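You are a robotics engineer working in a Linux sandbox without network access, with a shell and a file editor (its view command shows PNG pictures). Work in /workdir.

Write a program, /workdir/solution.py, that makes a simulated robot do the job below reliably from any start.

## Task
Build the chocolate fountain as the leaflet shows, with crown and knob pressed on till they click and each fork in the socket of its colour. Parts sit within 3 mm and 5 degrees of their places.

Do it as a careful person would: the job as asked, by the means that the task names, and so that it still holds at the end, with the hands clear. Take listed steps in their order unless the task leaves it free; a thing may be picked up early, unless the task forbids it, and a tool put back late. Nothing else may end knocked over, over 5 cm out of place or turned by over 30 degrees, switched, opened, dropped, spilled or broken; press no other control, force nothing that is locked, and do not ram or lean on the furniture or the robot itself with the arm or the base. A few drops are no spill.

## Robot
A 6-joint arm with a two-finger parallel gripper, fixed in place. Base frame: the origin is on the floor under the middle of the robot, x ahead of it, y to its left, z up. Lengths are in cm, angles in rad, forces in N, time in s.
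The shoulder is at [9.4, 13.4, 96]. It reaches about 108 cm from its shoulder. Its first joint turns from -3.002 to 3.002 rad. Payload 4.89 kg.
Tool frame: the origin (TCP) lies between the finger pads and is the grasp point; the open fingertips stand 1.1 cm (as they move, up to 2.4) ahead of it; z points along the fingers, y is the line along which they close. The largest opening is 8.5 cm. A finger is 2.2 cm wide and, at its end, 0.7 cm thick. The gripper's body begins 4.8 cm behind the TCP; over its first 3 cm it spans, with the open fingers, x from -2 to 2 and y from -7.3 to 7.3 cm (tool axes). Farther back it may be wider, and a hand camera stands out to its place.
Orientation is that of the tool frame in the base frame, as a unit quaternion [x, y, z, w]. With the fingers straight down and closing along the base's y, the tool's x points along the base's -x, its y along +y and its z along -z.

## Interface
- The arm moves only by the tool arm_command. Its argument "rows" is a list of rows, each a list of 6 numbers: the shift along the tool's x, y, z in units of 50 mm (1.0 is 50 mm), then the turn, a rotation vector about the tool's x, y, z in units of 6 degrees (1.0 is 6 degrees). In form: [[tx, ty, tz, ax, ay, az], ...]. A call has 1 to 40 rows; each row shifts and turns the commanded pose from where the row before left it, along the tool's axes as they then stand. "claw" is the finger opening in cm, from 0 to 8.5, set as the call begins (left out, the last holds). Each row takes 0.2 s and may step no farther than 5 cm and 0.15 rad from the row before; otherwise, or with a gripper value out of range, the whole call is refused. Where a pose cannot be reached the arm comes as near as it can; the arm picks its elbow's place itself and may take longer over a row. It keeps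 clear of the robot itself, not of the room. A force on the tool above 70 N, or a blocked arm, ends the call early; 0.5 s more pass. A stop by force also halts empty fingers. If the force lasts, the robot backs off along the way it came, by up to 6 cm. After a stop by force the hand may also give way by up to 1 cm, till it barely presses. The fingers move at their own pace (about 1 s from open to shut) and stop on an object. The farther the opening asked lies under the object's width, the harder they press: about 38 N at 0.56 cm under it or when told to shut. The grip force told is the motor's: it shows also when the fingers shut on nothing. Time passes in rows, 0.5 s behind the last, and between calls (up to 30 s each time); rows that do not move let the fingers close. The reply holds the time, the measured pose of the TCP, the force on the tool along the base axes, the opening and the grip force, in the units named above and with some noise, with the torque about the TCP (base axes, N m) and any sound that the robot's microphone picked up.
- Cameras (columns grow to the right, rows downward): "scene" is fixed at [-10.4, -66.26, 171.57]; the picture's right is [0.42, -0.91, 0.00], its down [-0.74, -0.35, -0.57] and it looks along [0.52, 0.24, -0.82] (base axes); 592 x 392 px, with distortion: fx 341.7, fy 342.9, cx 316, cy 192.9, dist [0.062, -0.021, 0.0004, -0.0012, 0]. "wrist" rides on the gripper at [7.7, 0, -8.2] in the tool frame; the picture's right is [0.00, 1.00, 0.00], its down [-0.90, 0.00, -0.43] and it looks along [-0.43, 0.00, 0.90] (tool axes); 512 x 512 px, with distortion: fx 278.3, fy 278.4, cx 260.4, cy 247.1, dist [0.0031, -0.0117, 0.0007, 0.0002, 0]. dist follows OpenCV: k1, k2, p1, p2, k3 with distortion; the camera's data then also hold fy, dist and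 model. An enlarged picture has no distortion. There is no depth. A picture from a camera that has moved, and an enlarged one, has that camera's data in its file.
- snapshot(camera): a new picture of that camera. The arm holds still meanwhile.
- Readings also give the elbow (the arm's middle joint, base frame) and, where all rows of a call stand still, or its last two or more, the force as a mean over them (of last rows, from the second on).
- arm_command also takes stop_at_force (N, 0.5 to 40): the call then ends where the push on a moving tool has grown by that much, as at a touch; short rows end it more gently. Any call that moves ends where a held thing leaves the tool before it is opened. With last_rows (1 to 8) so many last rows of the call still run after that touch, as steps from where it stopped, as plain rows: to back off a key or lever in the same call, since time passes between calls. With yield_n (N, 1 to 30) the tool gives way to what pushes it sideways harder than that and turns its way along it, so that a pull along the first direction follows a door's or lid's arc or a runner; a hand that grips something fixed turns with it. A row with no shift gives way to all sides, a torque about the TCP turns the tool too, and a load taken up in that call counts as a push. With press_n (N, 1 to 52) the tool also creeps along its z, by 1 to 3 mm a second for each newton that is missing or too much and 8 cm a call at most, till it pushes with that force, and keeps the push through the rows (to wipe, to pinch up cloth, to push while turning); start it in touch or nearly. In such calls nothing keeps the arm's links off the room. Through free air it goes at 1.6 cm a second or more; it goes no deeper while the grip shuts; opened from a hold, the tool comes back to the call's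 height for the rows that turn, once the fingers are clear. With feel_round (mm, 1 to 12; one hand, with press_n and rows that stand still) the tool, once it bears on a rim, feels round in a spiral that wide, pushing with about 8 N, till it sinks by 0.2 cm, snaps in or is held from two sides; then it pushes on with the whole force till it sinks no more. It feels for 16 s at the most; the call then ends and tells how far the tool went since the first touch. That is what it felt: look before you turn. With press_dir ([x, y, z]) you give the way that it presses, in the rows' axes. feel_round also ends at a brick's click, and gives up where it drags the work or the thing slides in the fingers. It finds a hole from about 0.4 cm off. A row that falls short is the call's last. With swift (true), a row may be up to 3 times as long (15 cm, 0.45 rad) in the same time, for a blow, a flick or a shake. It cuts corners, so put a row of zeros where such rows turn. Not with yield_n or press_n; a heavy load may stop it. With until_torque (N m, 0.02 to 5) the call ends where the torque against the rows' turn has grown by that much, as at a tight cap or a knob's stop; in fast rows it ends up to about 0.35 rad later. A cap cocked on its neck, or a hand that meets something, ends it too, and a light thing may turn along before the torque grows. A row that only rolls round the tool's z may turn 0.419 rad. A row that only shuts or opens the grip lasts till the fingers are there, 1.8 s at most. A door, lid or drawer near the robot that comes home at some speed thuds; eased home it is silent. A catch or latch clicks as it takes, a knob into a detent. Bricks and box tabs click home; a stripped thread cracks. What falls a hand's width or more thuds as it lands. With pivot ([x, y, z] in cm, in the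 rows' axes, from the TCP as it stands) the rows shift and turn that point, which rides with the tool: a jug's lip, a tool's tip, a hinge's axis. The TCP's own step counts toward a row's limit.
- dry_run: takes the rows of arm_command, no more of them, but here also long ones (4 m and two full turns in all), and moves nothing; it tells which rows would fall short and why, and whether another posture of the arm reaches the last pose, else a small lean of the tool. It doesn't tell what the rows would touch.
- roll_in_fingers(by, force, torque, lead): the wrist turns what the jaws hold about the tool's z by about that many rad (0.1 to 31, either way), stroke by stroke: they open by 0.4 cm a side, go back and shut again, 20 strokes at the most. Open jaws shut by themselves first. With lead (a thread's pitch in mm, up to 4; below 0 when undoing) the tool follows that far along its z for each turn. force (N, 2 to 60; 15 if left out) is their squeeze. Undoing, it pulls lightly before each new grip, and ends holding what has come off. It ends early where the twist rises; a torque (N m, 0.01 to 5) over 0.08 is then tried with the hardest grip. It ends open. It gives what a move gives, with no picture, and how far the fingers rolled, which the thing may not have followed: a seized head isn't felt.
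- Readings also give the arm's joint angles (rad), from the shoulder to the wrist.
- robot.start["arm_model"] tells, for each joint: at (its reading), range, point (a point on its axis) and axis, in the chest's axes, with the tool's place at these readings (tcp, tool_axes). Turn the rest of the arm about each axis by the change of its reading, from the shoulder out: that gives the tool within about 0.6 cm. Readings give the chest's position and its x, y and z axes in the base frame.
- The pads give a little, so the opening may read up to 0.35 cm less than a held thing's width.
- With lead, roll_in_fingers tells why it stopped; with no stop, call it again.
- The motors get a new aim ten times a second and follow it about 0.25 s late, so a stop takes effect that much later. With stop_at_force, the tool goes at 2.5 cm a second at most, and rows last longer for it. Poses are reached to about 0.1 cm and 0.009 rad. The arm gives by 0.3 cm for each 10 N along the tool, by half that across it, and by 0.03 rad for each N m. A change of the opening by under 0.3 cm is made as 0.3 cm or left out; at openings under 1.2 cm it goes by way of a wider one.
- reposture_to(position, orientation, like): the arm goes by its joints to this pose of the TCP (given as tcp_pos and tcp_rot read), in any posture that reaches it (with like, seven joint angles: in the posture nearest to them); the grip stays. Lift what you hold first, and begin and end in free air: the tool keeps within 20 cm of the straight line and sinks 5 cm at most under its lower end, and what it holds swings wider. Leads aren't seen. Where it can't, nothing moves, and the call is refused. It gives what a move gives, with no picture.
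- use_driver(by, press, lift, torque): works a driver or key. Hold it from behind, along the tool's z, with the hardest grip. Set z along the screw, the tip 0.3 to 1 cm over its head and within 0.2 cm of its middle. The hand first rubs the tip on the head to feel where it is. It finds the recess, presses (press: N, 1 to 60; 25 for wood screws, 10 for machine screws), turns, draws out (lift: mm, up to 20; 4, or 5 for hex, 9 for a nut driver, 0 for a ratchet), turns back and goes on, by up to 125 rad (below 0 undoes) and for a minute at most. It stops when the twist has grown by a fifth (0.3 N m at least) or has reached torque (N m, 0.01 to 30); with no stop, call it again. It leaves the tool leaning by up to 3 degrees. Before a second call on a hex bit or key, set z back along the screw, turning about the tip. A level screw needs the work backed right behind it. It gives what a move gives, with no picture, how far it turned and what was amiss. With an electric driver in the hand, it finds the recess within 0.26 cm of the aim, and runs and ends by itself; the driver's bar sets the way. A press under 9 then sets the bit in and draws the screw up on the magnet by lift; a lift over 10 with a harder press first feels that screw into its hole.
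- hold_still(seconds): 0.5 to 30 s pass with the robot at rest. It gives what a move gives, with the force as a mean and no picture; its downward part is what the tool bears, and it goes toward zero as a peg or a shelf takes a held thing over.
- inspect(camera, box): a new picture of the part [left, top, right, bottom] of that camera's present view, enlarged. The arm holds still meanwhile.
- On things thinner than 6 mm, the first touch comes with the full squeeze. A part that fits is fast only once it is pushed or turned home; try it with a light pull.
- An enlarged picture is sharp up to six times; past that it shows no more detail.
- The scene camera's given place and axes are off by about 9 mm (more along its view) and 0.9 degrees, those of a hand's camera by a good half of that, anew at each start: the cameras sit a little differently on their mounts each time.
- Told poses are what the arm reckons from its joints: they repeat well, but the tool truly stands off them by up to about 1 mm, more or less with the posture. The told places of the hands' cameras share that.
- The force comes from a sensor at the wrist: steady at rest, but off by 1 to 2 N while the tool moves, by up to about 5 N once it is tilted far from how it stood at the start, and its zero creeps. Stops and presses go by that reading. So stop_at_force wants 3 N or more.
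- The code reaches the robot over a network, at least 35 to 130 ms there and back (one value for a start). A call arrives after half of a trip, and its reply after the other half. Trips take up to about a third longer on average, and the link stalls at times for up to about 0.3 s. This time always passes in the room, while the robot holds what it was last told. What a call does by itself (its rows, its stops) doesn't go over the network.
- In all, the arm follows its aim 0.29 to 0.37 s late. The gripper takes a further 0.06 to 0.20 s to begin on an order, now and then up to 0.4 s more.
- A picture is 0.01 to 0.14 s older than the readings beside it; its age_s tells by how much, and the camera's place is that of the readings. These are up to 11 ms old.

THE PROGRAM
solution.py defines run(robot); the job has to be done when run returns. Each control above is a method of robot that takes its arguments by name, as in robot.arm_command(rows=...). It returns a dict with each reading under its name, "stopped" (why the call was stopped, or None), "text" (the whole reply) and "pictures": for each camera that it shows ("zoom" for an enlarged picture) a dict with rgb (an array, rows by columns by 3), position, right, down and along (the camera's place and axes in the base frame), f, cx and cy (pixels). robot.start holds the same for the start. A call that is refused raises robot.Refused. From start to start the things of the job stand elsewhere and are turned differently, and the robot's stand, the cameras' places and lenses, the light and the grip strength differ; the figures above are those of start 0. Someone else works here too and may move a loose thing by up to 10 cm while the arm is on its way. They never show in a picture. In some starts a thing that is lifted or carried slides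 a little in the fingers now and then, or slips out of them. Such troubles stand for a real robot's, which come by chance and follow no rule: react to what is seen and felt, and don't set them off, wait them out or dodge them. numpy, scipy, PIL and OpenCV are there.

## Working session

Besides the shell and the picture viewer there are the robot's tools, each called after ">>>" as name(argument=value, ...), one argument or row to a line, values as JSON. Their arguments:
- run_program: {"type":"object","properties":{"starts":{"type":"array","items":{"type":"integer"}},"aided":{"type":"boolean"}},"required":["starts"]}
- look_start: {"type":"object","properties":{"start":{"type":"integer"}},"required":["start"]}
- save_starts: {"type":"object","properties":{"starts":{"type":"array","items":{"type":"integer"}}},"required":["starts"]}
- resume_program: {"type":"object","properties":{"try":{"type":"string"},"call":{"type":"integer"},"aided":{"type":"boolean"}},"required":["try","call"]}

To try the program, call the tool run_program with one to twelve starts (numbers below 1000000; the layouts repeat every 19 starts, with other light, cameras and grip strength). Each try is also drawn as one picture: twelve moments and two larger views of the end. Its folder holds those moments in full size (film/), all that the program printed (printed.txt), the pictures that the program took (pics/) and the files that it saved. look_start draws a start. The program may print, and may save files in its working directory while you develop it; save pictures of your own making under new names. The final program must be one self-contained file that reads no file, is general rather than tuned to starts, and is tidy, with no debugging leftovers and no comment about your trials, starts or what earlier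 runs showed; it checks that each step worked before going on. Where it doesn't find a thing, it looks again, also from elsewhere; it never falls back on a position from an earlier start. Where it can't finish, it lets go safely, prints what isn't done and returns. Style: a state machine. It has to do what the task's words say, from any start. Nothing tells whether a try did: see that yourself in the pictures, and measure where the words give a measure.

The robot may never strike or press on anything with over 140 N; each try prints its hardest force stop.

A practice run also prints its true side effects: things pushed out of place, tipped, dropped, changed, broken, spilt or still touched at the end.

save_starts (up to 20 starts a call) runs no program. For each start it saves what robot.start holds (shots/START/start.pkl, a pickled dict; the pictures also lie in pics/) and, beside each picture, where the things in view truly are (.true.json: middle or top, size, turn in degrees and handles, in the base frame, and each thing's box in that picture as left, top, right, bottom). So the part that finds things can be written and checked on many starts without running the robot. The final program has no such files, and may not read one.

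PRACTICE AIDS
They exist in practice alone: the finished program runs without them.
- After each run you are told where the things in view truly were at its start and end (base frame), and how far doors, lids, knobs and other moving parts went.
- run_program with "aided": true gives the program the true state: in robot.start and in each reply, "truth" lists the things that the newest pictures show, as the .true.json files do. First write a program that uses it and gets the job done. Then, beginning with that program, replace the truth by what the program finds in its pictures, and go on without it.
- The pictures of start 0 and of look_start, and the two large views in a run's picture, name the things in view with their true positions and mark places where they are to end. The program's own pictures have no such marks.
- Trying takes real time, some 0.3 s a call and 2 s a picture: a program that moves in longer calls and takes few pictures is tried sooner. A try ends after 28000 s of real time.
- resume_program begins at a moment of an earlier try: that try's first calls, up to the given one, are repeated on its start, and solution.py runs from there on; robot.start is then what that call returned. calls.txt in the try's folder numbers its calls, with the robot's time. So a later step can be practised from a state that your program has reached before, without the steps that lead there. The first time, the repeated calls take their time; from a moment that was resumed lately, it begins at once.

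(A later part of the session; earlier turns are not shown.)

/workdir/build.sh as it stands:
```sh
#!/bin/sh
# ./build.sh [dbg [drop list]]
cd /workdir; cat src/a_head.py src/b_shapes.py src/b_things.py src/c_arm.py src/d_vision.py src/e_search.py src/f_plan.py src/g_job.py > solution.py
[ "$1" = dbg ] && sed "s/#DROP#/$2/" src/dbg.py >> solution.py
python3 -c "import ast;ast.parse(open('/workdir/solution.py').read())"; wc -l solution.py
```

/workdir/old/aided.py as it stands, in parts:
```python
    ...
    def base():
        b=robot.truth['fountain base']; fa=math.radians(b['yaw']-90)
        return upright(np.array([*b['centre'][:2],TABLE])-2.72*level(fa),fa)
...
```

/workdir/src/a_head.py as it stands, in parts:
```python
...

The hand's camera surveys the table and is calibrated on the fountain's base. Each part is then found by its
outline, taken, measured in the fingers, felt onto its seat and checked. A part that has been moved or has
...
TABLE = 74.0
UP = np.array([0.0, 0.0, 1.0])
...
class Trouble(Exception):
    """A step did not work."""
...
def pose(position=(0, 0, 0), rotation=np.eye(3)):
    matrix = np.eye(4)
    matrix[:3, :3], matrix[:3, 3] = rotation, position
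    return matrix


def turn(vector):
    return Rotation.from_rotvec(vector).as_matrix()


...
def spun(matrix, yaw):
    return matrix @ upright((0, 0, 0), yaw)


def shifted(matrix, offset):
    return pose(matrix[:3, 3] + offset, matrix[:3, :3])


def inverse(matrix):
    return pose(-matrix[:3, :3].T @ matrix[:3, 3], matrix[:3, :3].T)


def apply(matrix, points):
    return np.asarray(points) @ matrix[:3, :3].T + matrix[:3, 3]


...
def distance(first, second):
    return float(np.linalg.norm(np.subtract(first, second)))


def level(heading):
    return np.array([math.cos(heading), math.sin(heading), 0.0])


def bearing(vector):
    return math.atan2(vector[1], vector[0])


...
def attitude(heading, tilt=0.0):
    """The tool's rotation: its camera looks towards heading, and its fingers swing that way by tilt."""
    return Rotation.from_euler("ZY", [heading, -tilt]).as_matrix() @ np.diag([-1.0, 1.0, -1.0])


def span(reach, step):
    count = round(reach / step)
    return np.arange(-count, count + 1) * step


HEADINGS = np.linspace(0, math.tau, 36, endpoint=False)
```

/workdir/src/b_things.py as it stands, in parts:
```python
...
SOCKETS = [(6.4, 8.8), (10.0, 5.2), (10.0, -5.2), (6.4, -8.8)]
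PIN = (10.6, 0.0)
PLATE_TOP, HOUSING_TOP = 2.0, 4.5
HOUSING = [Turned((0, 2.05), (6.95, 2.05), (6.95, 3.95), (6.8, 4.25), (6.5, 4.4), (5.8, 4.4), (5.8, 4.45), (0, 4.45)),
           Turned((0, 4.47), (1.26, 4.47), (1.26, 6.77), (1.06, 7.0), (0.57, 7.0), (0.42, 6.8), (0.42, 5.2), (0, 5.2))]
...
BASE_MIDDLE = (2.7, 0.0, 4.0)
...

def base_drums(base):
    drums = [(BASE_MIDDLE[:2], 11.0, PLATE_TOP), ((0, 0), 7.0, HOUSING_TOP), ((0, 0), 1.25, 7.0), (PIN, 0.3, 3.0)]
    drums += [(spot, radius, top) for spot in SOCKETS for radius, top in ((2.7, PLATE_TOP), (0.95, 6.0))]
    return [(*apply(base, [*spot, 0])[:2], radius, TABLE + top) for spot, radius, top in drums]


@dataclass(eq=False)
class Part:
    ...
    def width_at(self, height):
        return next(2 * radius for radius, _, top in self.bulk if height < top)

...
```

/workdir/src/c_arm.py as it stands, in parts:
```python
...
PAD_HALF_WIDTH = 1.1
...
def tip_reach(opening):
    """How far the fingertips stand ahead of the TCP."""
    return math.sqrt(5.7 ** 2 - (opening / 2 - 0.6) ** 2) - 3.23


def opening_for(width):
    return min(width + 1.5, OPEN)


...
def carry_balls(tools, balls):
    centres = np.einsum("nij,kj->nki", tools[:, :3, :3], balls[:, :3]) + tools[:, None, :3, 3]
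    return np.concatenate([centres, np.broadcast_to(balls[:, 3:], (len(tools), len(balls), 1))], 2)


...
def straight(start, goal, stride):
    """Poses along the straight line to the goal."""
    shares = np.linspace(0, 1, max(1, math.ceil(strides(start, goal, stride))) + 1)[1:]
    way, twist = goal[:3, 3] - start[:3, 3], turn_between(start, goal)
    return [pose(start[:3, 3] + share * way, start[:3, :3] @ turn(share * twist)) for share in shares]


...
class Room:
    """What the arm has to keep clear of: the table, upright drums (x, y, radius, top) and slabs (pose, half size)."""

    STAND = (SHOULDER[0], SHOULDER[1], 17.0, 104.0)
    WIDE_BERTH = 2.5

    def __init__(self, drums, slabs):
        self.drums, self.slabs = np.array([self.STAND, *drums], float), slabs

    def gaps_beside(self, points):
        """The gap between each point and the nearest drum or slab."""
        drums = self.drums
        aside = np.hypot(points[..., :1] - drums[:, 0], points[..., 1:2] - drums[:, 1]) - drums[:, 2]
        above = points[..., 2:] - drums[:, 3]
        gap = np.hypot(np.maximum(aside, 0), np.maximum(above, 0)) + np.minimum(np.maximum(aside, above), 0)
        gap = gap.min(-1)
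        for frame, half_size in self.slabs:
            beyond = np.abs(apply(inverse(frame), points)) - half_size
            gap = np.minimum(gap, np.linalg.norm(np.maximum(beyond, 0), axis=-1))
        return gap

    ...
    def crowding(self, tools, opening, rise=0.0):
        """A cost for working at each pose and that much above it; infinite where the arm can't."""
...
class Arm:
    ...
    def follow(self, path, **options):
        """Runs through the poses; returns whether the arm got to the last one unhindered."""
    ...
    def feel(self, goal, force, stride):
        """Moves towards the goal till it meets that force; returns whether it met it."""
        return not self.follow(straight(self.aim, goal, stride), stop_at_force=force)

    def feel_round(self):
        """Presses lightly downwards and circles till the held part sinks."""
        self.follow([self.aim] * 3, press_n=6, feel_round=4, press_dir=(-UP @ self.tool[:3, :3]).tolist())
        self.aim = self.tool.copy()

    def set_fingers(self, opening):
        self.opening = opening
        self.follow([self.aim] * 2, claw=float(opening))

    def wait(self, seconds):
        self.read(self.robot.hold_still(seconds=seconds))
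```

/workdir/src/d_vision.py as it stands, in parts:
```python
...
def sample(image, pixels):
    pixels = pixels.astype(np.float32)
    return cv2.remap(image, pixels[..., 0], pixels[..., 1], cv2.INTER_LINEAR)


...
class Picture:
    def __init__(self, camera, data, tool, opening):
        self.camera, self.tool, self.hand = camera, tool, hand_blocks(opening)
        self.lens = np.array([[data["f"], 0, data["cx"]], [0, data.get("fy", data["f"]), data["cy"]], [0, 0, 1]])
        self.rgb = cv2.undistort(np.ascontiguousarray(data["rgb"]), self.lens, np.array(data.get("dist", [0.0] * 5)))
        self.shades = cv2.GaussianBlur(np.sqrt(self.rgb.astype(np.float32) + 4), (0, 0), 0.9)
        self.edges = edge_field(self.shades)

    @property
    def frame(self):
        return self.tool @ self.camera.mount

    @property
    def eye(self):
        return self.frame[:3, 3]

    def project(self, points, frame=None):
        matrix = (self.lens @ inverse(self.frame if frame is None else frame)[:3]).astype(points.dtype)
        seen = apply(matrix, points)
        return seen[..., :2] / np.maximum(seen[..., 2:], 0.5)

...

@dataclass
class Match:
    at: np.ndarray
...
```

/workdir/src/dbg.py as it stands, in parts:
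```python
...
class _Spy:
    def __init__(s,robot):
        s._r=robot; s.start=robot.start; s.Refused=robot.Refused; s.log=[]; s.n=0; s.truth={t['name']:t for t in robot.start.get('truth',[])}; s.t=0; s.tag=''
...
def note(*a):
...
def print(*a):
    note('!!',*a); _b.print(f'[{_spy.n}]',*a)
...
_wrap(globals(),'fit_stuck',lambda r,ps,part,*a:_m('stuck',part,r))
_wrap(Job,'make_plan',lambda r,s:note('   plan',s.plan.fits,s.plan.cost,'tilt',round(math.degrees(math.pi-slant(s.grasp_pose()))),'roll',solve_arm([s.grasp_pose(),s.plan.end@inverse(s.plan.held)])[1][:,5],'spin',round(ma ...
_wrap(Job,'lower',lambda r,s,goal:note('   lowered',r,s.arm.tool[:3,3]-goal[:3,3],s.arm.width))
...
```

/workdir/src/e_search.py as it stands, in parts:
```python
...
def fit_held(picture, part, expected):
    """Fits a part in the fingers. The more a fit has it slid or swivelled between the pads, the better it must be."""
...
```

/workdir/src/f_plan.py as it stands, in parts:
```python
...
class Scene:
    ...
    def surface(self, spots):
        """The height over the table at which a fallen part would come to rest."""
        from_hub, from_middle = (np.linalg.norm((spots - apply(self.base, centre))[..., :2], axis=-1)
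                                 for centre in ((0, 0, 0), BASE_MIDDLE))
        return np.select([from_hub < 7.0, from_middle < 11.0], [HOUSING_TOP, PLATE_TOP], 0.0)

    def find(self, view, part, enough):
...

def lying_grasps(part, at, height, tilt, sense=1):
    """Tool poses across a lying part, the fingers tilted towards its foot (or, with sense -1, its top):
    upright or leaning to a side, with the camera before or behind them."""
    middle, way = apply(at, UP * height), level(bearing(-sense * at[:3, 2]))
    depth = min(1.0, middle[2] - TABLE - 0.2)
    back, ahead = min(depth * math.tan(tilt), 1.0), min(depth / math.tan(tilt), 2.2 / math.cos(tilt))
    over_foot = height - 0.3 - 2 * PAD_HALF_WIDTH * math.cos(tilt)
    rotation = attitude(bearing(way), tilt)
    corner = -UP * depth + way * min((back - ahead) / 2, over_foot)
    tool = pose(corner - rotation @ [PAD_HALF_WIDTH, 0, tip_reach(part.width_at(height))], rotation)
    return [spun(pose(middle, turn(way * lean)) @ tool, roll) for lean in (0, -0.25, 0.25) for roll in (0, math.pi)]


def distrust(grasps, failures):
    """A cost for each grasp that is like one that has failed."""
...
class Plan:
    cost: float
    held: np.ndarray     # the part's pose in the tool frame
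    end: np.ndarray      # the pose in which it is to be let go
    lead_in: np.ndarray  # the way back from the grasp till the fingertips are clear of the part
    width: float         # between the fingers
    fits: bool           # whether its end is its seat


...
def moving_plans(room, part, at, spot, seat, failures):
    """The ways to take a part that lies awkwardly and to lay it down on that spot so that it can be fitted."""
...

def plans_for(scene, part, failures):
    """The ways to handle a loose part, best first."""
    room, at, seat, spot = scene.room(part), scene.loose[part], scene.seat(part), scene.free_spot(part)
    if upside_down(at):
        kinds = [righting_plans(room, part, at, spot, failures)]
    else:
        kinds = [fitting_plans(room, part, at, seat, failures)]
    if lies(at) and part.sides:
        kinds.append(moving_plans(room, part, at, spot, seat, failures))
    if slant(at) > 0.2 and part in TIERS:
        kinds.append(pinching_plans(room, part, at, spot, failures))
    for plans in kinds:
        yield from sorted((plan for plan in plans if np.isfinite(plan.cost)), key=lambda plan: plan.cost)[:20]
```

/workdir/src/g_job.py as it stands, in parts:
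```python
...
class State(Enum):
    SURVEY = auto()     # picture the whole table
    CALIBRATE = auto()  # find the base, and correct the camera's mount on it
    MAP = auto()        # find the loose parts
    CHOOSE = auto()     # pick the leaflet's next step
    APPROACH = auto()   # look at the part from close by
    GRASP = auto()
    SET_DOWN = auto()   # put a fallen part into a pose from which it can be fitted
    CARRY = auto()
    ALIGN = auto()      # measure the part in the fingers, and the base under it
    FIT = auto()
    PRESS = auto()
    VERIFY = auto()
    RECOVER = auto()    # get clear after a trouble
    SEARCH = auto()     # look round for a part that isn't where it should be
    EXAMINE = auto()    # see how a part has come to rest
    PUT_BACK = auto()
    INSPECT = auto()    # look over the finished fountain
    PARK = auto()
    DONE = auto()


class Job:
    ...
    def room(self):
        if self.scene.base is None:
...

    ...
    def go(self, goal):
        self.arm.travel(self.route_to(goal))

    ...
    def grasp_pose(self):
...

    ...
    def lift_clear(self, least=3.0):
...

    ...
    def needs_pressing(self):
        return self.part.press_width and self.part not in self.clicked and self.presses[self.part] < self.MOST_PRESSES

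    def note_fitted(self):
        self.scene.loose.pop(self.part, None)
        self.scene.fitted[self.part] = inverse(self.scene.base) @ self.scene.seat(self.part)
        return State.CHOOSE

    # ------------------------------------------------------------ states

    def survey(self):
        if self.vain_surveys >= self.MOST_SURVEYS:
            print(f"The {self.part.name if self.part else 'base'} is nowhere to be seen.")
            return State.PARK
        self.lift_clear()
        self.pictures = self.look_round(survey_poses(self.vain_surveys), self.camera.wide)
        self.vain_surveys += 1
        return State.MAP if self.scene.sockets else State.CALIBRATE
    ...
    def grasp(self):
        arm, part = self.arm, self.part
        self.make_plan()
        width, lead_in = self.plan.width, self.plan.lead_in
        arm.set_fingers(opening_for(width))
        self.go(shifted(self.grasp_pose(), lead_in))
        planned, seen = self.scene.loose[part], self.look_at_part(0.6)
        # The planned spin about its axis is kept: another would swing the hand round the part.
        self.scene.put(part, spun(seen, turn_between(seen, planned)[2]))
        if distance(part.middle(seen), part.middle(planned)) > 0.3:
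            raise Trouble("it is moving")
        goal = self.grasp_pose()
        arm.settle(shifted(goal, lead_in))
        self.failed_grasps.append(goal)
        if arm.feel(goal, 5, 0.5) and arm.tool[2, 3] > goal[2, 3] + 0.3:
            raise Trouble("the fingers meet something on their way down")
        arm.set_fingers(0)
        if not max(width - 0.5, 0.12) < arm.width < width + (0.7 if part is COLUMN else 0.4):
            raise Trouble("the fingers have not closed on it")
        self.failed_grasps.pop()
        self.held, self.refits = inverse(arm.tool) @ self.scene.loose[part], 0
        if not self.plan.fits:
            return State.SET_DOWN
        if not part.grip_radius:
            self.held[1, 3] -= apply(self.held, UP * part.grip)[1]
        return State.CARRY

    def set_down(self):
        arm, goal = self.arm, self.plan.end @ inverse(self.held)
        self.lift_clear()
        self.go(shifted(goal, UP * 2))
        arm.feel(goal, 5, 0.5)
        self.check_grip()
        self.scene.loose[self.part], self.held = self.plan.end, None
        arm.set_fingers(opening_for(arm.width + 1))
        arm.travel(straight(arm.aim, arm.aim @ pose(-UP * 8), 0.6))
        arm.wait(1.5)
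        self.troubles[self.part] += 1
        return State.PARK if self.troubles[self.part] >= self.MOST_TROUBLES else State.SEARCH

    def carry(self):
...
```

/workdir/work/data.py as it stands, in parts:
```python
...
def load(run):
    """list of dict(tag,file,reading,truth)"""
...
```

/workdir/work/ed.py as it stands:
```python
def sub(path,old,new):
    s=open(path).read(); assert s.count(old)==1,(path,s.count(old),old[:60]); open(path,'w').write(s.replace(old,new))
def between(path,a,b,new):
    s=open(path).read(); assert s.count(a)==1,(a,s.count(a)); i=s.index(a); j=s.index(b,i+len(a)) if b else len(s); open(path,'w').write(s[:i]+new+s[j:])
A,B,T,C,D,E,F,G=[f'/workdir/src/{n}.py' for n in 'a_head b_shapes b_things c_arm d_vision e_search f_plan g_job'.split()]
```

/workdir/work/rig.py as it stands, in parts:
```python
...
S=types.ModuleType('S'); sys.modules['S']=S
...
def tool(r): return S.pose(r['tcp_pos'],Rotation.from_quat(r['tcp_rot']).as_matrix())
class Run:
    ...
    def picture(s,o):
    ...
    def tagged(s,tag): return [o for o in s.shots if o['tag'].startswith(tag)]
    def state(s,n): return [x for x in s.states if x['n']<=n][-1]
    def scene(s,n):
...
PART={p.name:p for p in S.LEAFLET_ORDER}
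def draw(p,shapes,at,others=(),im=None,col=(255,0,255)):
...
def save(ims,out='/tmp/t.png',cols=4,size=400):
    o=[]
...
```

```bash
cd /workdir; cat > /tmp/v.py <<'EOF'
import sys; sys.path.insert(0,'work')
from rig import *
np.set_printoptions(precision=2,suppress=True,linewidth=200)
O={**pickle.load(open('/tmp/cal0.pkl','rb')),**pickle.load(open('/tmp/cal1.pkl','rb'))}
ims=[]; loc=S.locate
def spy(*a,**k):
    m=loc(*a,**k); d=S.inverse(a[0][0].tool)@m.at; print('    %.2f %d'%(m.support,m.points),d[:3,3],S.apply(d,S.UP*10.6)); return m
S.locate=spy
for run,c in [('040_start177','green'),('030_start143','green'),('033_start153','red')]:
    r=Run(run); r.camera.mount=O['runs/'+run]['new'][2]; part=PART[c+' fork']; o=r.tagged('align '+c)[1]; p=r.picture(o); held=r.state(o['n'])['held']; e=p.tool@held
    print(run,held[:3,3],S.apply(held,S.UP*10.6))
    m=S.fit_held(p,part,e)
    im=draw(p,part.shapes,e,col=(0,255,255)); im=draw(p,part.shapes,m.at,im=im); ims.append(im)
save(ims,cols=3,size=600)
EOF
python3 /tmp/v.py
```

```text
040_start177 [-6.14  0.01  5.18] [ 3.21 -0.    0.19]
    0.73 117 [-6.3  -0.    5.27] [3.11 0.02 0.38]
    0.88 115 [-5.88  0.2   5.97] [3.1  0.01 0.33]
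    0.74 117 [-6.31  0.    5.28] [3.1  0.02 0.39]
    0.75 95 [-5.5   0.11  9.91] [1.12 0.02 1.63]
030_start143 [5.59 0.02 5.84] [-3.16 -0.01 -0.14]
    0.79 130 [5.48 0.02 6.09] [-3.29 -0.06  0.14]
    0.76 129 [5.08 0.01 6.71] [-3.01 -0.08 -0.14]
    0.78 130 [5.27 0.02 6.42] [-3.17 -0.07  0.01]
    0.53 127 [ 4.09  0.   10.33] [-1.58 -0.05  1.38]
033_start153 [-6.87 -0.01  3.61] [3.34 0.01 0.76]
    0.94 120 [-7.24  0.01  3.34] [ 3.08 -0.01  0.92]
    0.93 120 [-7.53  0.01  3.37] [ 2.88 -0.01  1.38]
    0.92 120 [-7.66  0.01  3.39] [ 2.78 -0.02  1.58]
    0.78 95 [-10.54   0.03   7.46] [-1.81 -0.    1.45]
```

View /tmp/t.png

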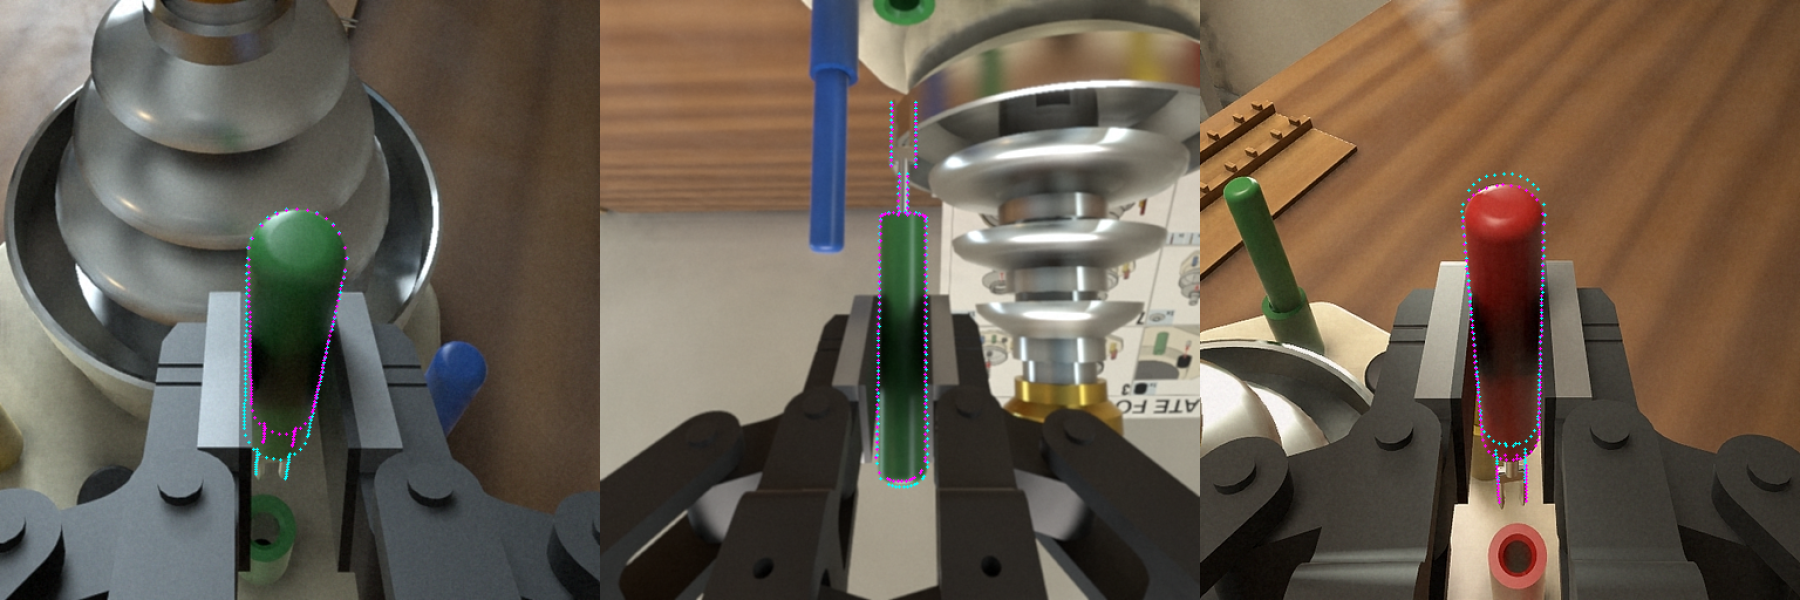

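```bash
cd /workdir; cat > /tmp/v.py <<'EOF'
import sys; sys.path.insert(0,'work')
from rig import *
g=np.arange(-12,16,0.04); h=np.arange(14,-14,-0.04); X,Y=np.meshgrid(g,h); P=np.dstack([X,Y,np.full_like(X,1.95)])
ims=[]
for run in ['040_start174','040_start178']:
    r=Run(run); base=r.states[-1]['base']; ps=[r.picture(o) for o in r.tagged('calibrate')[:4]]
    p=min(ps,key=lambda p:S.distance(p.eye[:2],S.apply(base,(2.7,0,0))[:2])); print(S.apply(S.inverse(base),p.eye))
    im=S.sample(p.rgb,p.project(S.apply(base,P))).copy()
    for v in range(-12,16,2):
        x=int((v+12)/0.04); im[:,x]=(0,200,255) if v else (255,0,0); cv2.putText(im,str(v),(x+2,12),0,0.4,(255,255,0))
    for v in range(-12,14,2):
        y=int((14-v)/0.04); im[y]=(0,200,255) if v else (255,0,0); cv2.putText(im,str(v),(2,y-2),0,0.4,(255,255,0))
    ims.append(im)
cv2.imwrite('/tmp/t.png',np.hstack(ims)[...,::-1])
EOF
python3 /tmp/v.py
```

```text
[ 2.31261298  0.05334162 37.57434861]
[ 3.15251686 -0.43695539 38.30486579]
```

View /tmp/t.png

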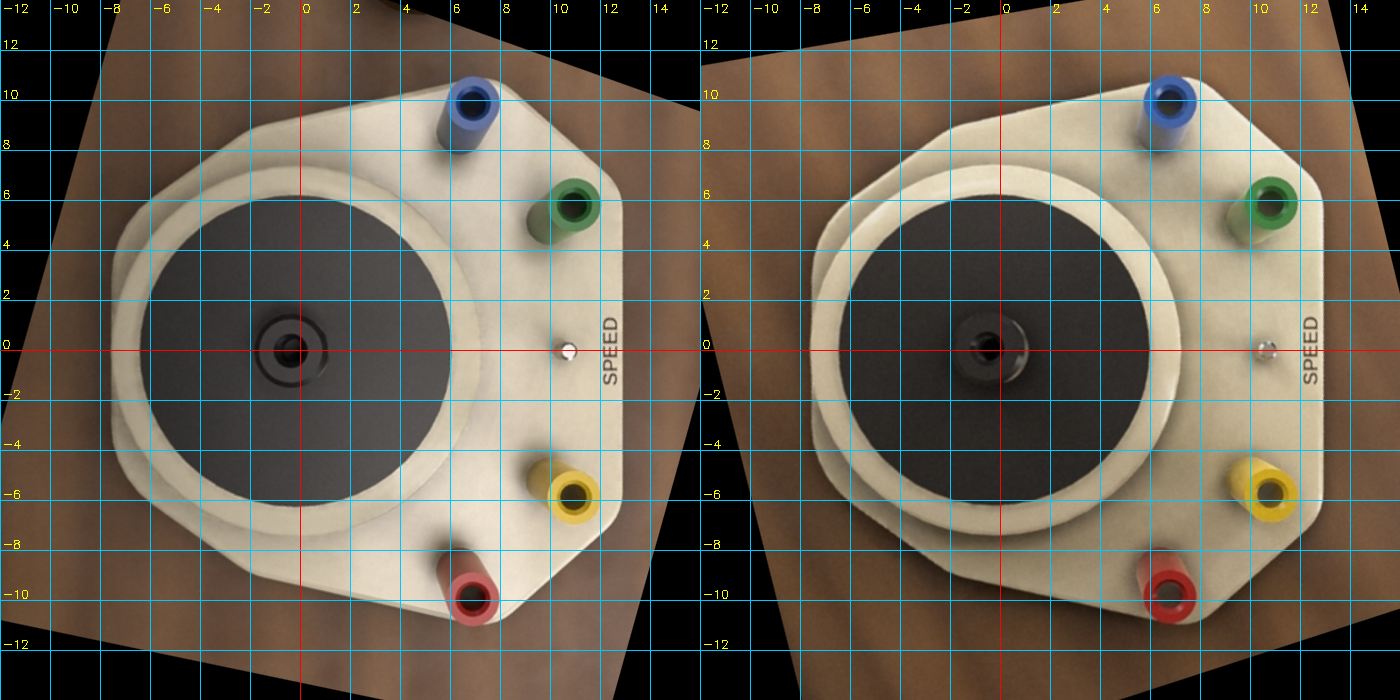

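```bash
cd /workdir; grep -n "\.fits\|fits=\|base_drums\|Room(\|plan.width\|\.width\b" src/*.py work/*.py | grep -v "^src/[abcd]" | head -50
```

```text
src/e_search.py:315:    frame = pose(apply(tool, UP * (tip_reach(part.width) - 0.8)),
src/f_plan.py:32:        drums = base_drums(self.base) + [drum for part, at in self.places(without).items() for drum in part.drums(at)]
src/f_plan.py:41:        return Room(drums, slabs)
src/f_plan.py:138:    contact = np.array([0.85 * min(1.0, tilt / 0.35), -part.grip_radius, tip_reach(part.width)])
src/f_plan.py:172:                          opening_for(part.width), part.entry - part.let_go + 3)
src/f_plan.py:195:        choices = [(standing_grasps(part, at, tilt), part.width, 170 * tilt) for tilt in (0, 0.26, 0.44, 0.61, 0.79)]
src/f_plan.py:203:                    yield Plan(costs[k] + cost, held, turned, UP * lead_in, width, fits=True)
src/f_plan.py:210:    return Plan(costs.min(), held, ends[costs.argmin()], lead_in, width, fits=False)
src/f_plan.py:247:    width, slope = 0.4, math.atan2(1.23, tier.radius - tier.width / 2)
src/g_job.py:66:            return Room([(*WORKPLACE[0], WORKPLACE[1], TABLE + 27)], [])
src/g_job.py:70:        return self.room().route(self.arm.aim, goal, self.carried_balls(self.arm.width, self.held))
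src/g_job.py:115:            grasp, (goal, load) = at @ inverse(plan.held), self.carrying(plan.end, plan.held, plan.width)
src/g_job.py:124:        return self.held is not None and self.arm.width > max(self.plan.width - 0.8, 0.12)
src/g_job.py:131:        above = self.room().clear_above(self.arm.aim, self.carried_balls(self.arm.width, self.held), least)
src/g_job.py:150:        self.arm.set_fingers(opening_for(self.arm.width))
src/g_job.py:228:        self.arm.set_fingers(max(opening_for(self.plan.width), 6.0))
src/g_job.py:235:        width, lead_in = self.plan.width, self.plan.lead_in
src/g_job.py:249:        if not max(width - 0.5, 0.12) < arm.width < width + (0.7 if part is COLUMN else 0.4):
src/g_job.py:253:        if not self.plan.fits:
src/g_job.py:266:        arm.set_fingers(opening_for(arm.width + 1))
src/g_job.py:274:        goal, load = self.carrying(self.plan.end, self.held, self.arm.width)
src/g_job.py:354:        arm.set_fingers(opening_for(part.width))
src/g_job.py:369:            spent = give_up or self.refits > 2 or not self.plan.fits
src/g_job.py:375:        if arm.opening < opening_for(arm.width):
src/g_job.py:376:            arm.set_fingers(opening_for(arm.width))
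work/_t.py:225:        self.opening = self.width
work/_t.py:229:        self.width, self.force = reply["width"], np.array(reply["wrist_force"])
```

```bash
cd /workdir; cat > /tmp/e3.py <<'EOF'
import sys; sys.path.insert(0,'work')
from ed import *
sub(T,'''PLATE_TOP, HOUSING_TOP = 2.0, 4.5
''','''PLATE_CORNERS = [(12.95, 6.6), (7.8, 11.1), (-1.85, 9.0), (-7.0, 5.5), (-7.6, 3.6)]  # and their mirror images
PLATE_SIDES = ConvexHull([(x, side * y) for x, y in PLATE_CORNERS for side in (-1, 1)]).equations
PLATE_TOP, HOUSING_TOP = 2.0, 4.5
''')
between(T,'def base_drums(base):','@dataclass(eq=False)','''def beside_plate(base, points):
    """How far outside the base's plate the points lie, as seen from above."""
    return (apply(inverse(base), points)[..., :2] @ PLATE_SIDES[:, :2].T + PLATE_SIDES[:, 2]).max(-1)


def base_drums(base):
    """What stands on the base's plate."""
    drums = [((0, 0), 7.0, HOUSING_TOP), ((0, 0), 1.25, 7.0), (PIN, 0.3, 3.0), *((spot, 0.95, 6.0) for spot in SOCKETS)]
    return [(*apply(base, [*spot, 0])[:2], radius, TABLE + top) for spot, radius, top in drums]


''')
sub(C,'''    """What the arm has to keep clear of: the table, upright drums (x, y, radius, top) and slabs (pose, half size)."""
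''','''    """What the arm has to keep clear of: the table, upright drums (x, y, radius, top), slabs (pose, half size) and
    the plate of the fountain's base."""
''')
sub(C,'''    def __init__(self, drums, slabs):
        self.drums, self.slabs = np.array([self.STAND, *drums], float), slabs
''','''    def __init__(self, drums, slabs=(), base=None):
        self.drums, self.slabs, self.base = np.array([self.STAND, *drums], float), slabs, base
''')
sub(C,'''        """The gap between each point and the nearest drum or slab."""''','''        """The gap between each point and the nearest thing other than the table."""''')
sub(C,'''        above = points[..., 2:] - drums[:, 3]
''','''        above = points[..., 2:] - drums[:, 3]
        if self.base is not None:
            aside = np.append(aside, beside_plate(self.base, points)[..., None], -1)
            above = np.append(above, points[..., 2:] - TABLE - PLATE_TOP, -1)
''')
sub(F,'return Room(drums, slabs)','return Room(drums, slabs, self.base)')
sub(G,'TABLE + 27)], [])','TABLE + 27)])')
sub(F,'''        from_hub, from_middle = (np.linalg.norm((spots - apply(self.base, centre))[..., :2], axis=-1)
                                 for centre in ((0, 0, 0), BASE_MIDDLE))
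        return np.select([from_hub < 7.0, from_middle < 11.0], [HOUSING_TOP, PLATE_TOP], 0.0)
''','''        from_hub = np.linalg.norm(spots[..., :2] - self.base[:2, 3], axis=-1)
        return np.select([from_hub < 7.0, beside_plate(self.base, spots) < 0], [HOUSING_TOP, PLATE_TOP], 0.0)
''')
sub(F,'''def lying_grasps(part, at, height, tilt, sense=1):
    """Tool poses across a lying part, the fingers tilted towards its foot (or, with sense -1, its top):
    upright or leaning to a side, with the camera before or behind them."""
    middle, way = apply(at, UP * height), level(bearing(-sense * at[:3, 2]))
    depth = min(1.0, middle[2] - TABLE - 0.2)
    back, ahead = min(depth * math.tan(tilt), 1.0), min(depth / math.tan(tilt), 2.2 / math.cos(tilt))
    over_foot = height - 0.3 - 2 * PAD_HALF_WIDTH * math.cos(tilt)
    rotation = attitude(bearing(way), tilt)
    corner = -UP * depth + way * min((back - ahead) / 2, over_foot)
    tool = pose(corner - rotation @ [PAD_HALF_WIDTH, 0, tip_reach(part.width_at(height))], rotation)
    return [spun(pose(middle, turn(way * lean)) @ tool, roll) for lean in (0, -0.25, 0.25) for roll in (0, math.pi)]
''','''def astride(middle, way, corner, tilt, width, leans):
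    """Tool poses across a part that lies along that way, with the pads' lower corners at that offset from the
    middle: at each lean to the side, with the camera before or behind the fingers."""
    rotation = attitude(bearing(way), tilt)
    tool = pose(corner - rotation @ [PAD_HALF_WIDTH, 0, tip_reach(width)], rotation)
    return [spun(pose(middle, turn(way * lean)) @ tool, roll) for lean in leans for roll in (0, math.pi)]


def lying_grasps(part, at, height, tilt, sense=1):
    """Tool poses that grip a lying part, the fingers tilted towards its foot (or, with sense -1, its top)."""
    middle, way = apply(at, UP * height), level(bearing(-sense * at[:3, 2]))
    depth = min(1.0, middle[2] - TABLE - 0.2)
    back, ahead = min(depth * math.tan(tilt), 1.0), min(depth / math.tan(tilt), 2.2 / math.cos(tilt))
    over_foot = height - 0.3 - 2 * PAD_HALF_WIDTH * math.cos(tilt)
    corner = -UP * depth + way * min((back - ahead) / 2, over_foot)
    return astride(middle, way, corner, tilt, part.width_at(height), (0, -0.25, 0.25))
''')
sub(F,'''@dataclass
class Plan:''','''class Purpose(Enum):
    FIT = auto()
    SET_DOWN = auto()
    DRAG = auto()


@dataclass
class Plan:
    purpose: Purpose''')
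sub(F,'''    fits: bool           # whether its end is its seat
''','''
    @property
    def opening(self):
        return self.width if self.purpose is Purpose.DRAG else opening_for(self.width)
''')
sub(F,'Plan(costs[k] + cost, held, turned, UP * lead_in, width, fits=True)','Plan(Purpose.FIT, costs[k] + cost, held, turned, UP * lead_in, width)')
sub(F,'Plan(costs.min(), held, ends[costs.argmin()], lead_in, width, fits=False)','Plan(Purpose.SET_DOWN, costs.min(), held, ends[costs.argmin()], lead_in, width)')
sub(F,'''def plans_for(''','''def dragging_plans(room, part, at, failures):
    """The ways to bear on a lying part with the fingertips and to draw it out of a tight place."""
    along, holds = level(bearing(at[:3, 2])), apply(at, np.outer(part.holds, UP))
    drags = []
    for way in (length * turn(UP * yaw) @ along for yaw in HEADINGS[::3] for length in (2.5, 5.0)):
        gaps = room.gaps(carry_balls(np.array([shifted(at, way * k / 8) for k in range(9)]), part.balls))
        if (gaps > np.minimum(gaps[0], 0) - 0.25).all():
            tightness = np.maximum(4 - room.gaps_beside(holds + way + UP * 2), 0).mean()
            drags.append((100 * tightness + 15 * np.linalg.norm(np.cross(way, along)), way))
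    for height, middle in zip(part.holds, holds):
        width = 0.6 * part.width_at(height)
        touches = [tool for sense in (1, -1) for tilt in (0.0, 0.3, 0.6, 0.9)
                   for tool in astride(middle, sense * along, UP * width * 2 / 3, tilt, width, span(0.6, 0.15))]
        leans = np.abs(np.array(touches)[:, 2, 1])
        costs = room.crowding(touches, width, 3) + distrust(touches, failures) + 200 * leans
        touches, costs = np.array(touches)[np.argsort(costs)[:12]], np.sort(costs)[:12]
        for cost, way in drags:
            onwards = sum(room.crowding([shifted(tool, way * k / 3) for tool in touches], width) for k in (1, 2, 3))
            totals = cost + costs + onwards / 3
            held = inverse(touches[totals.argmin()]) @ at
            yield Plan(Purpose.DRAG, totals.min(), held, shifted(at, way), UP * 2.0, width)


def plans_for(''')
sub(F,'''        kinds.append(moving_plans(room, part, at, spot, seat, failures))
''','''        kinds += [moving_plans(room, part, at, spot, seat, failures), dragging_plans(room, part, at, failures)]
''')
sub(G,'''    SET_DOWN = auto()   # put a fallen part into a pose from which it can be fitted
''','''    SET_DOWN = auto()   # put a fallen part into a pose from which it can be fitted
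    DRAG = auto()       # draw a fallen part out of a place where the fingers don't fit round it
''')
sub(G,'arm.set_fingers(opening_for(width))\n        self.go(shifted(self.grasp_pose(), lead_in))','arm.set_fingers(self.plan.opening)\n        self.go(shifted(self.grasp_pose(), lead_in))')
sub(G,'''        self.failed_grasps.append(goal)
''','''        self.failed_grasps.append(goal)
        if self.plan.purpose is Purpose.DRAG:
            return State.DRAG
''')
sub(G,'max(opening_for(self.plan.width), 6.0)','max(self.plan.opening, 6.0)')
sub(G,'        if not self.plan.fits:\n','        if self.plan.purpose is Purpose.SET_DOWN:\n')
sub(G,'self.refits > 2 or not self.plan.fits','self.refits > 2 or self.plan.purpose is not Purpose.FIT')
sub(G,'''        arm.wait(1.5)
        self.troubles[self.part] += 1
        return State.PARK if self.troubles[self.part] >= self.MOST_TROUBLES else State.SEARCH
''','''        return self.note_moved()

    def drag(self):
        arm, touch = self.arm, self.grasp_pose()
        if not arm.feel(shifted(touch, -UP * 0.5), 4, 0.1) or arm.tool[2, 3] > touch[2, 3] + 0.4:
            raise Trouble("the fingertips do not come down on it")
        arm.wipe(self.plan.end[:3, 3] - self.scene.loose[self.part][:3, 3])
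        self.scene.loose[self.part] = self.plan.end
        self.lift_clear()
        return self.note_moved()
''')
sub(G,'''    # ------------------------------------------------------------ states
''','''    def note_moved(self):
        self.arm.wait(1.5)
        self.troubles[self.part] += 1
        return State.PARK if self.troubles[self.part] >= self.MOST_TROUBLES else State.SEARCH

    # ------------------------------------------------------------ states
''')
sub(C,'''    def feel_round(self):
        """Presses lightly downwards and circles till the held part sinks."""
        self.follow([self.aim] * 3, press_n=6, feel_round=4, press_dir=(-UP @ self.tool[:3, :3]).tolist())
        self.aim = self.tool.copy()
''','''    def bear_down(self, path, **options):
        """Runs through the poses while it presses lightly downwards."""
        self.follow(path, press_n=6, press_dir=(-UP @ self.tool[:3, :3]).tolist(), **options)
        self.aim = self.tool.copy()

    def feel_round(self):
        """Circles till the held part sinks."""
        self.bear_down([self.aim] * 3, feel_round=4)

    def wipe(self, way):
        self.bear_down([self.aim] * 5 + straight(self.aim, shifted(self.aim, way), 0.3), stop_at_force=15)
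''')
sub('/workdir/src/dbg.py',"note('   plan',s.plan.fits,","note('   plan',s.plan.purpose.name,")
EOF
python3 /tmp/e3.py; cat > /tmp/p.py <<'EOF'
import sys,time; sys.path.insert(0,'work')
from rig import *
np.set_printoptions(precision=2,suppress=True,linewidth=200)
for run,name in [('040_start170','blue fork'),('040_start174','red fork')]:
    r=Run(run); part=PART[name]; st=[s for s in r.states if s['state']=='approach' and s['part']==name][1]; sc=r.scene(st['n']); at=sc.loose[part]; b=S.inverse(sc.base)
    print(run,st['n'],(b@at)[:3,3],S.apply(b@at,S.UP*10.6)); t=time.process_time()
    plans=list(S.plans_for(sc,part,[])); print(len(plans),round(time.process_time()-t))
    seen={}
    for p in plans:
        seen[p.purpose]=seen.get(p.purpose,0)+1
        if seen[p.purpose]>5: continue
        g=at@S.inverse(p.held); print('  ',p.purpose.name,round(p.cost),'height %.1f'%S.apply(S.inverse(p.held),S.UP*2.4)[2],'z',b[:3,:3]@g[:3,2],'lean %.2f'%g[2,1],'way',b[:3,:3]@(p.end-at)[:3,3])
EOF
python3 /tmp/p.py
```

```text
040_start170 365 [3.79 6.91 2.49] [12.44  0.78  2.68]
4 18
   DRAG 313 height 9.5 z [-0.33 -0.46 -0.83] lean 0.56 way [ 4.08 -2.89  0.  ]
   DRAG 320 height 10.4 z [ 0.19 -0.71 -0.68] lean 0.56 way [ 4.08 -2.89  0.  ]
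   DRAG 428 height 8.6 z [-0.73 -0.05 -0.68] lean 0.56 way [ 2.04 -1.45  0.  ]
   DRAG 460 height 7.8 z [-0.84  0.17 -0.51] lean 0.56 way [ 2.04 -1.45  0.  ]
040_start174 391 [-2.23 -9.41  0.69] [  7.82 -12.77   0.66]
20 11
   DRAG 75 height 8.9 z [-0.74  0.25 -0.62] lean 0.00 way [ 3.32 -3.74  0.  ]
   DRAG 93 height 7.8 z [-0.74  0.25 -0.62] lean 0.00 way [ 3.32 -3.74  0.  ]
   DRAG 93 height 8.9 z [-0.74  0.25 -0.62] lean 0.00 way [-0.79 -2.37  0.  ]
   DRAG 102 height 8.9 z [-0.74  0.25 -0.62] lean 0.00 way [ 1.  -4.9  0. ]
   DRAG 103 height 8.9 z [-0.74  0.25 -0.62] lean 0.00 way [-3.74 -3.32  0.  ]
```

```bash
cd /workdir; ./build.sh dbg "RESUME=('040_start174',369,'red fork')"; grep snapshot runs/040_start174/calls.txt | awk '$1>369' | head -1; grep snapshot runs/040_start170/calls.txt | awk '$1>343' | head -1
```

```text
2105 solution.py
373 639.2 s snapshot
347 560.1 s snapshot
```

>>> resume_program(
  try="040_start174",
  call=373,
)

```text
start 174: the program ran to its end; ended at 831 s after 94 calls; force stops 0; side effects: none; picture: runs/041_start174/film.png
truly, at the start (base frame, cm): fountain base middle [41.3, -55.8, 77.5], turned -135.0 degrees; fountain basin middle [69.1, -46.5, 75.7], turned -113.0 degrees; auger middle [27.8, -66.3, 81.0], turned -99.0 degrees; fountain column middle [23.1, -76.0, 81.1], turned -39.0 degrees; large tier middle [50.0, -84.5, 75.2], turned 167.0 degrees; medium tier middle [83.0, -33.5, 75.2], turned -90.0 degrees; small tier middle [97.9, -24.2, 75.2], turned 2.0 degrees; green dipping fork middle [58.3, -26.5, 76.0], turned -156.0 degrees; red dipping fork middle [54.6, -28.1, 76.0], turned -156.0 degrees; blue dipping fork middle [51.0, -29.8, 76.0], turned -156.0 degrees; yellow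 dipping fork middle [47.2, -31.5, 76.0], turned -156.0 degrees; fountain crown middle [67.9, -10.5, 75.1], turned 4.0 degrees; speed knob middle [80.4, -7.8, 74.9], turned 146.0 degrees; fork rest middle [52.8, -29.2, 74.9], turned -156.0 degrees
truly, at the end (base frame, cm): fountain base middle [41.4, -55.8, 77.5], turned -135.0 degrees; fountain basin middle [43.4, -57.7, 80.2], turned -137.0 degrees; auger middle [43.3, -57.7, 85.6], turned -135.0 degrees; fountain column middle [43.3, -57.7, 85.9], turned -12.0 degrees; large tier middle [43.3, -57.8, 83.8], turned 176.0 degrees; medium tier middle [43.4, -57.8, 87.0], turned -105.0 degrees; small tier middle [43.3, -57.8, 90.0], turned -39.0 degrees; green dipping fork middle [32.5, -54.2, 81.7], turned 42.0 degrees; red dipping fork middle [45.0, -46.9, 81.7], turned -122.0 degrees; blue dipping fork middle [32.5, -59.5, 81.7], turned 140.0 degrees; yellow dipping fork middle [39.8, -47.0, 81.7], turned -21.0 degrees; fountain crown middle [43.3, -57.7, 93.3], turned -40.0 degrees; speed knob middle [35.8, -50.3, 76.9], turned 72.0 degrees; fork rest middle [52.8, -29.2, 74.9], turned -156.0 degrees
[94] The fountain is built.
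```

```bash
cd /workdir; grep -v "search fallen" runs/041_start174/log.txt | head -50; ./build.sh dbg "RESUME=('040_start170',343,'blue fork')"
```

```text
[0 0s] SEARCH RED FORK cpu 1
[9 648s]    search red fork 0.78 385 [49.09, -47.55, 76.0] 90.0 
[9 648s] EXAMINE RED FORK cpu 9
[21 676s]    examined red fork 0.89 385 [49.11, -47.89, 74.7] 90.2 
[21 676s] APPROACH RED FORK cpu 11
[22 676s]    plan DRAG 74.29 tilt 52 roll [0.06, 0.11] spin -14
[25 699s]    look red fork 0.96 118 [49.0, -47.77, 74.7] 90.2 
[25 699s] GRASP RED FORK cpu 23
[26 699s]    plan DRAG 74.02 tilt 52 roll [0.06, 0.11] spin -14
[29 714s]    look red fork 0.9 107 [48.92, -47.67, 74.7] 90.2 
[32 718s] DRAG RED FORK cpu 33
[33 723s]     stop stopped in row 25: the force on the tool changed by as much  [46.45, -42.84, 77.57] [1.9, -0.5, 0.5] 0.69 
[34 728s]     heard thud
[36 732s] SEARCH RED FORK cpu 33
[46 747s]    search red fork 0.43 385 [51.8, -45.33, 76.0] 90.0 
[46 747s]    seated red fork 0.25 295 [44.89, -47.04, 81.79] 0.9 
[46 747s]      off [-0.04, -0.08, 0.09]
[46 747s]    stuck red fork 0.44 302 [45.04, -46.53, 81.67] 14.1 
[46 747s] EXAMINE RED FORK cpu 40
[58 769s]    examined red fork 0.83 532 [52.2, -45.42, 74.64] 89.8 
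[58 769s] APPROACH RED FORK cpu 42
[59 769s]    plan FIT 33.2 tilt 37 roll [-0.5, -1.32] spin 70
[62 778s]    look red fork 0.82 125 [52.14, -45.44, 74.64] 89.8 
[62 778s] GRASP RED FORK cpu 43
[63 778s]    plan FIT 33.91 tilt 37 roll [-0.51, -1.32] spin 70
[66 783s]    look red fork 0.8 119 [52.13, -45.44, 74.64] 89.8 
[68 787s]     stop stopped in row 6: the force on the tool changed by as much a [50.4, -43.64, 76.96] [1.0, -0.9, -0.7] 2.85 
[69 788s] CARRY RED FORK cpu 44
[71 796s] ALIGN RED FORK cpu 44
[73 796s]    held red fork 0.81 115 [44.92, -47.11, 90.75] 0.2 
[73 796s]      moved [-0.0, -0.08, -0.11]
[76 799s] FIT RED FORK cpu 45
[77 804s]     stop stopped in row 19: the force on the tool changed by as much  [46.82, -45.42, 84.18] [1.9, -1.0, 0.6] 1.29 
[77 804s]    lowered True [0.02, -0.06, -0.06] 1.29
[79 808s] VERIFY RED FORK cpu 45
[81 809s]    seated red fork 1.0 88 [44.97, -46.99, 81.68] 0.1 
[81 809s]      off [0.04, -0.03, -0.02]
[81 809s] CHOOSE RED FORK cpu 45
[81 809s] INSPECT RED FORK cpu 45
[91 824s]    seated knob 0.9 231 [35.86, -50.3, 77.0] 0.4 
[91 824s]      off [0.11, -0.07, 0.1]
[91 824s]    seated basin 0.87 587 [43.35, -57.69, 80.19] 0.6 
[91 824s]      off [0.1, 0.02, -0.01]
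[91 824s]    seated large tier 0.71 366 [43.33, -57.65, 84.08] 2.1 
[91 824s]      off [0.08, 0.07, 0.28]
[91 824s]    seated medium tier 0.63 340 [43.4, -57.67, 87.1] 0.4 
[91 824s]      off [0.15, 0.04, 0.1]
[91 824s]    seated small tier 0.76 316 [43.31, -57.71, 90.16] 0.6 
[91 824s]      off [0.05, 0.0, 0.16]
[91 824s]    seated crown 0.9 718 [43.29, -57.72, 93.34] 0.2 
2105 solution.py
```

>>> resume_program(
  try="040_start170",
  call=347,
)

```text
start 170: the program ran to its end; ended at 1359 s after 336 calls; force stops 0; side effects: none; picture: runs/042_start170/film.png
truly, at the start (base frame, cm): fountain base middle [47.5, -48.1, 77.5], turned -140.0 degrees; fountain basin middle [68.8, -36.0, 75.7], turned -125.0 degrees; auger middle [22.2, -44.0, 81.0], turned -131.0 degrees; fountain column middle [11.4, -72.7, 81.1], turned 71.0 degrees; large tier middle [35.9, -66.6, 75.2], turned -110.0 degrees; medium tier middle [75.4, -9.2, 75.2], turned -115.0 degrees; small tier middle [92.4, -17.3, 75.2], turned -70.0 degrees; green dipping fork middle [63.4, -12.5, 76.0], turned -137.0 degrees; red dipping fork middle [60.5, -15.2, 76.0], turned -137.0 degrees; blue dipping fork middle [57.6, -17.9, 76.0], turned -137.0 degrees; yellow dipping fork middle [54.6, -20.8, 76.0], turned -137.0 degrees; fountain crown middle [65.2, -3.8, 75.1], turned -112.0 degrees; speed knob middle [46.4, -27.3, 74.9], turned -166.0 degrees; auger stand middle [22.2, -44.0, 75.2], turned -131.0 degrees
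truly, at the end (base frame, cm): fountain base middle [47.5, -48.1, 77.5], turned -140.0 degrees; fountain basin middle [49.3, -50.2, 80.2], turned -141.0 degrees; auger middle [49.2, -50.2, 85.6], turned -142.0 degrees; fountain column middle [49.2, -50.3, 85.9], turned 101.0 degrees; large tier middle [49.2, -50.3, 83.8], turned -90.0 degrees; medium tier middle [49.3, -50.3, 87.0], turned -150.0 degrees; small tier middle [49.3, -50.3, 90.0], turned -103.0 degrees; green dipping fork middle [38.9, -45.9, 81.7], turned 65.0 degrees; red dipping fork middle [51.8, -39.7, 81.7], turned -49.0 degrees; blue dipping fork middle [38.4, -51.0, 81.7], turned -59.0 degrees; yellow dipping fork middle [46.8, -39.3, 81.7], turned -35.0 degrees; fountain crown middle [49.2, -50.3, 93.3], turned 168.0 degrees; speed knob middle [42.5, -42.2, 76.9], turned 143.0 degrees
[29] blue fork, grasp: it is not where it was seen
[62] blue fork, grasp: it is not where it was seen
[95] blue fork, grasp: it is not where it was seen
[128] blue fork, grasp: it is not where it was seen
[161] blue fork, grasp: it is not where it was seen
[336] The fountain is built.
```

```bash
cd /workdir; grep -v "search fallen" runs/042_start170/log.txt | head -60
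```

```text
[0 0s] SEARCH BLUE FORK cpu 1
[9 568s]    search blue fork 0.74 363 [41.07, -46.34, 76.0] 90.0 
[9 568s]    seated blue fork 0.45 286 [38.24, -50.84, 81.71] 0.6 
[9 568s]      off [-0.1, 0.2, 0.01]
[9 568s]    stuck blue fork 0.0 291 [38.17, -50.84, 81.55] 6.4 
[9 568s] EXAMINE BLUE FORK cpu 8
[21 591s]    examined blue fork 0.79 433 [41.03, -46.48, 76.64] 89.5 
[21 591s] APPROACH BLUE FORK cpu 10
[22 591s]    plan DRAG 280.93 tilt 38 roll [-0.14, -0.14] spin -27
[25 615s]    look blue fork 0.8 111 [40.85, -46.46, 76.64] 89.5 
[25 615s] GRASP BLUE FORK cpu 27
[26 615s]    plan DRAG 241.83 tilt 31 roll [-0.02, -0.01] spin -28
[29 637s]    look blue fork 0.0 70 [40.82, -46.49, 76.64] 89.5 
[29 637s] !! blue fork, grasp: it is not where it was seen
[29 637s] RECOVER BLUE FORK cpu 45
[32 642s] SEARCH BLUE FORK cpu 45
[42 655s]    search blue fork 0.69 292 [41.03, -46.47, 76.0] 90.0 
[42 655s]    seated blue fork 0.37 278 [38.58, -50.91, 81.69] 1.3 
[42 655s]      off [0.23, 0.13, -0.01]
[42 655s]    stuck blue fork 0.0 299 [38.32, -50.54, 82.07] 14.4 
[42 655s] EXAMINE BLUE FORK cpu 52
[54 678s]    examined blue fork 0.85 418 [41.04, -46.51, 76.61] 88.9 
[54 678s] APPROACH BLUE FORK cpu 54
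[55 678s]    plan DRAG 307.51 tilt 34 roll [0.06, 0.07] spin -28
[58 706s]    look blue fork 0.93 111 [40.91, -46.42, 76.61] 88.9 
[58 706s] GRASP BLUE FORK cpu 74
[59 706s]    plan DRAG 238.22 tilt 31 roll [-0.03, -0.02] spin -27
[62 731s]    look blue fork 0.0 73 [40.93, -47.01, 76.61] 88.9 
[62 731s] !! blue fork, grasp: it is not where it was seen
[62 731s] RECOVER BLUE FORK cpu 94
[65 736s] SEARCH BLUE FORK cpu 94
[75 748s]    search blue fork 0.75 300 [41.09, -46.55, 76.0] 90.0 
[75 748s]    seated blue fork 0.4 290 [38.53, -51.05, 81.72] 0.9 
[75 748s]      off [0.19, -0.01, 0.02]
[75 748s]    stuck blue fork 0.49 291 [38.27, -50.61, 81.76] 15.9 
[75 748s] EXAMINE BLUE FORK cpu 103
[87 773s]    examined blue fork 0.83 420 [41.03, -46.51, 76.62] 89.0 
[87 773s] APPROACH BLUE FORK cpu 105
[88 773s]    plan DRAG 283.02 tilt 38 roll [-0.14, -0.14] spin -28
[91 801s]    look blue fork 0.88 111 [40.84, -46.44, 76.62] 89.0 
[91 801s] GRASP BLUE FORK cpu 125
[92 801s]    plan DRAG 238.78 tilt 31 roll [-0.02, -0.01] spin -28
[95 824s]    look blue fork 0.0 71 [40.9, -47.0, 76.62] 89.0 
[95 824s] !! blue fork, grasp: it is not where it was seen
[95 824s] RECOVER BLUE FORK cpu 145
[98 830s] SEARCH BLUE FORK cpu 145
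[108 842s]    search blue fork 0.68 293 [41.08, -46.47, 76.0] 90.0 
[108 842s]    seated blue fork 0.35 286 [38.58, -51.02, 81.71] 0.8 
[108 842s]      off [0.23, 0.02, 0.01]
[108 842s]    stuck blue fork 0.0 300 [38.28, -50.71, 81.9] 12.7 
[108 842s] EXAMINE BLUE FORK cpu 153
[120 866s]    examined blue fork 0.78 417 [41.05, -46.54, 76.61] 89.3 
[120 866s] APPROACH BLUE FORK cpu 155
[121 866s]    plan DRAG 310.16 tilt 34 roll [0.06, 0.07] spin -28
[124 894s]    look blue fork 0.88 107 [40.87, -46.42, 76.61] 89.3 
[124 894s] GRASP BLUE FORK cpu 174
[125 894s]    plan DRAG 238.77 tilt 31 roll [-0.03, -0.02] spin -27
[128 918s]    look blue fork 0.0 72 [40.91, -47.04, 76.61] 89.3 
[128 918s] !! blue fork, grasp: it is not where it was seen
[128 918s] RECOVER BLUE FORK cpu 194
```

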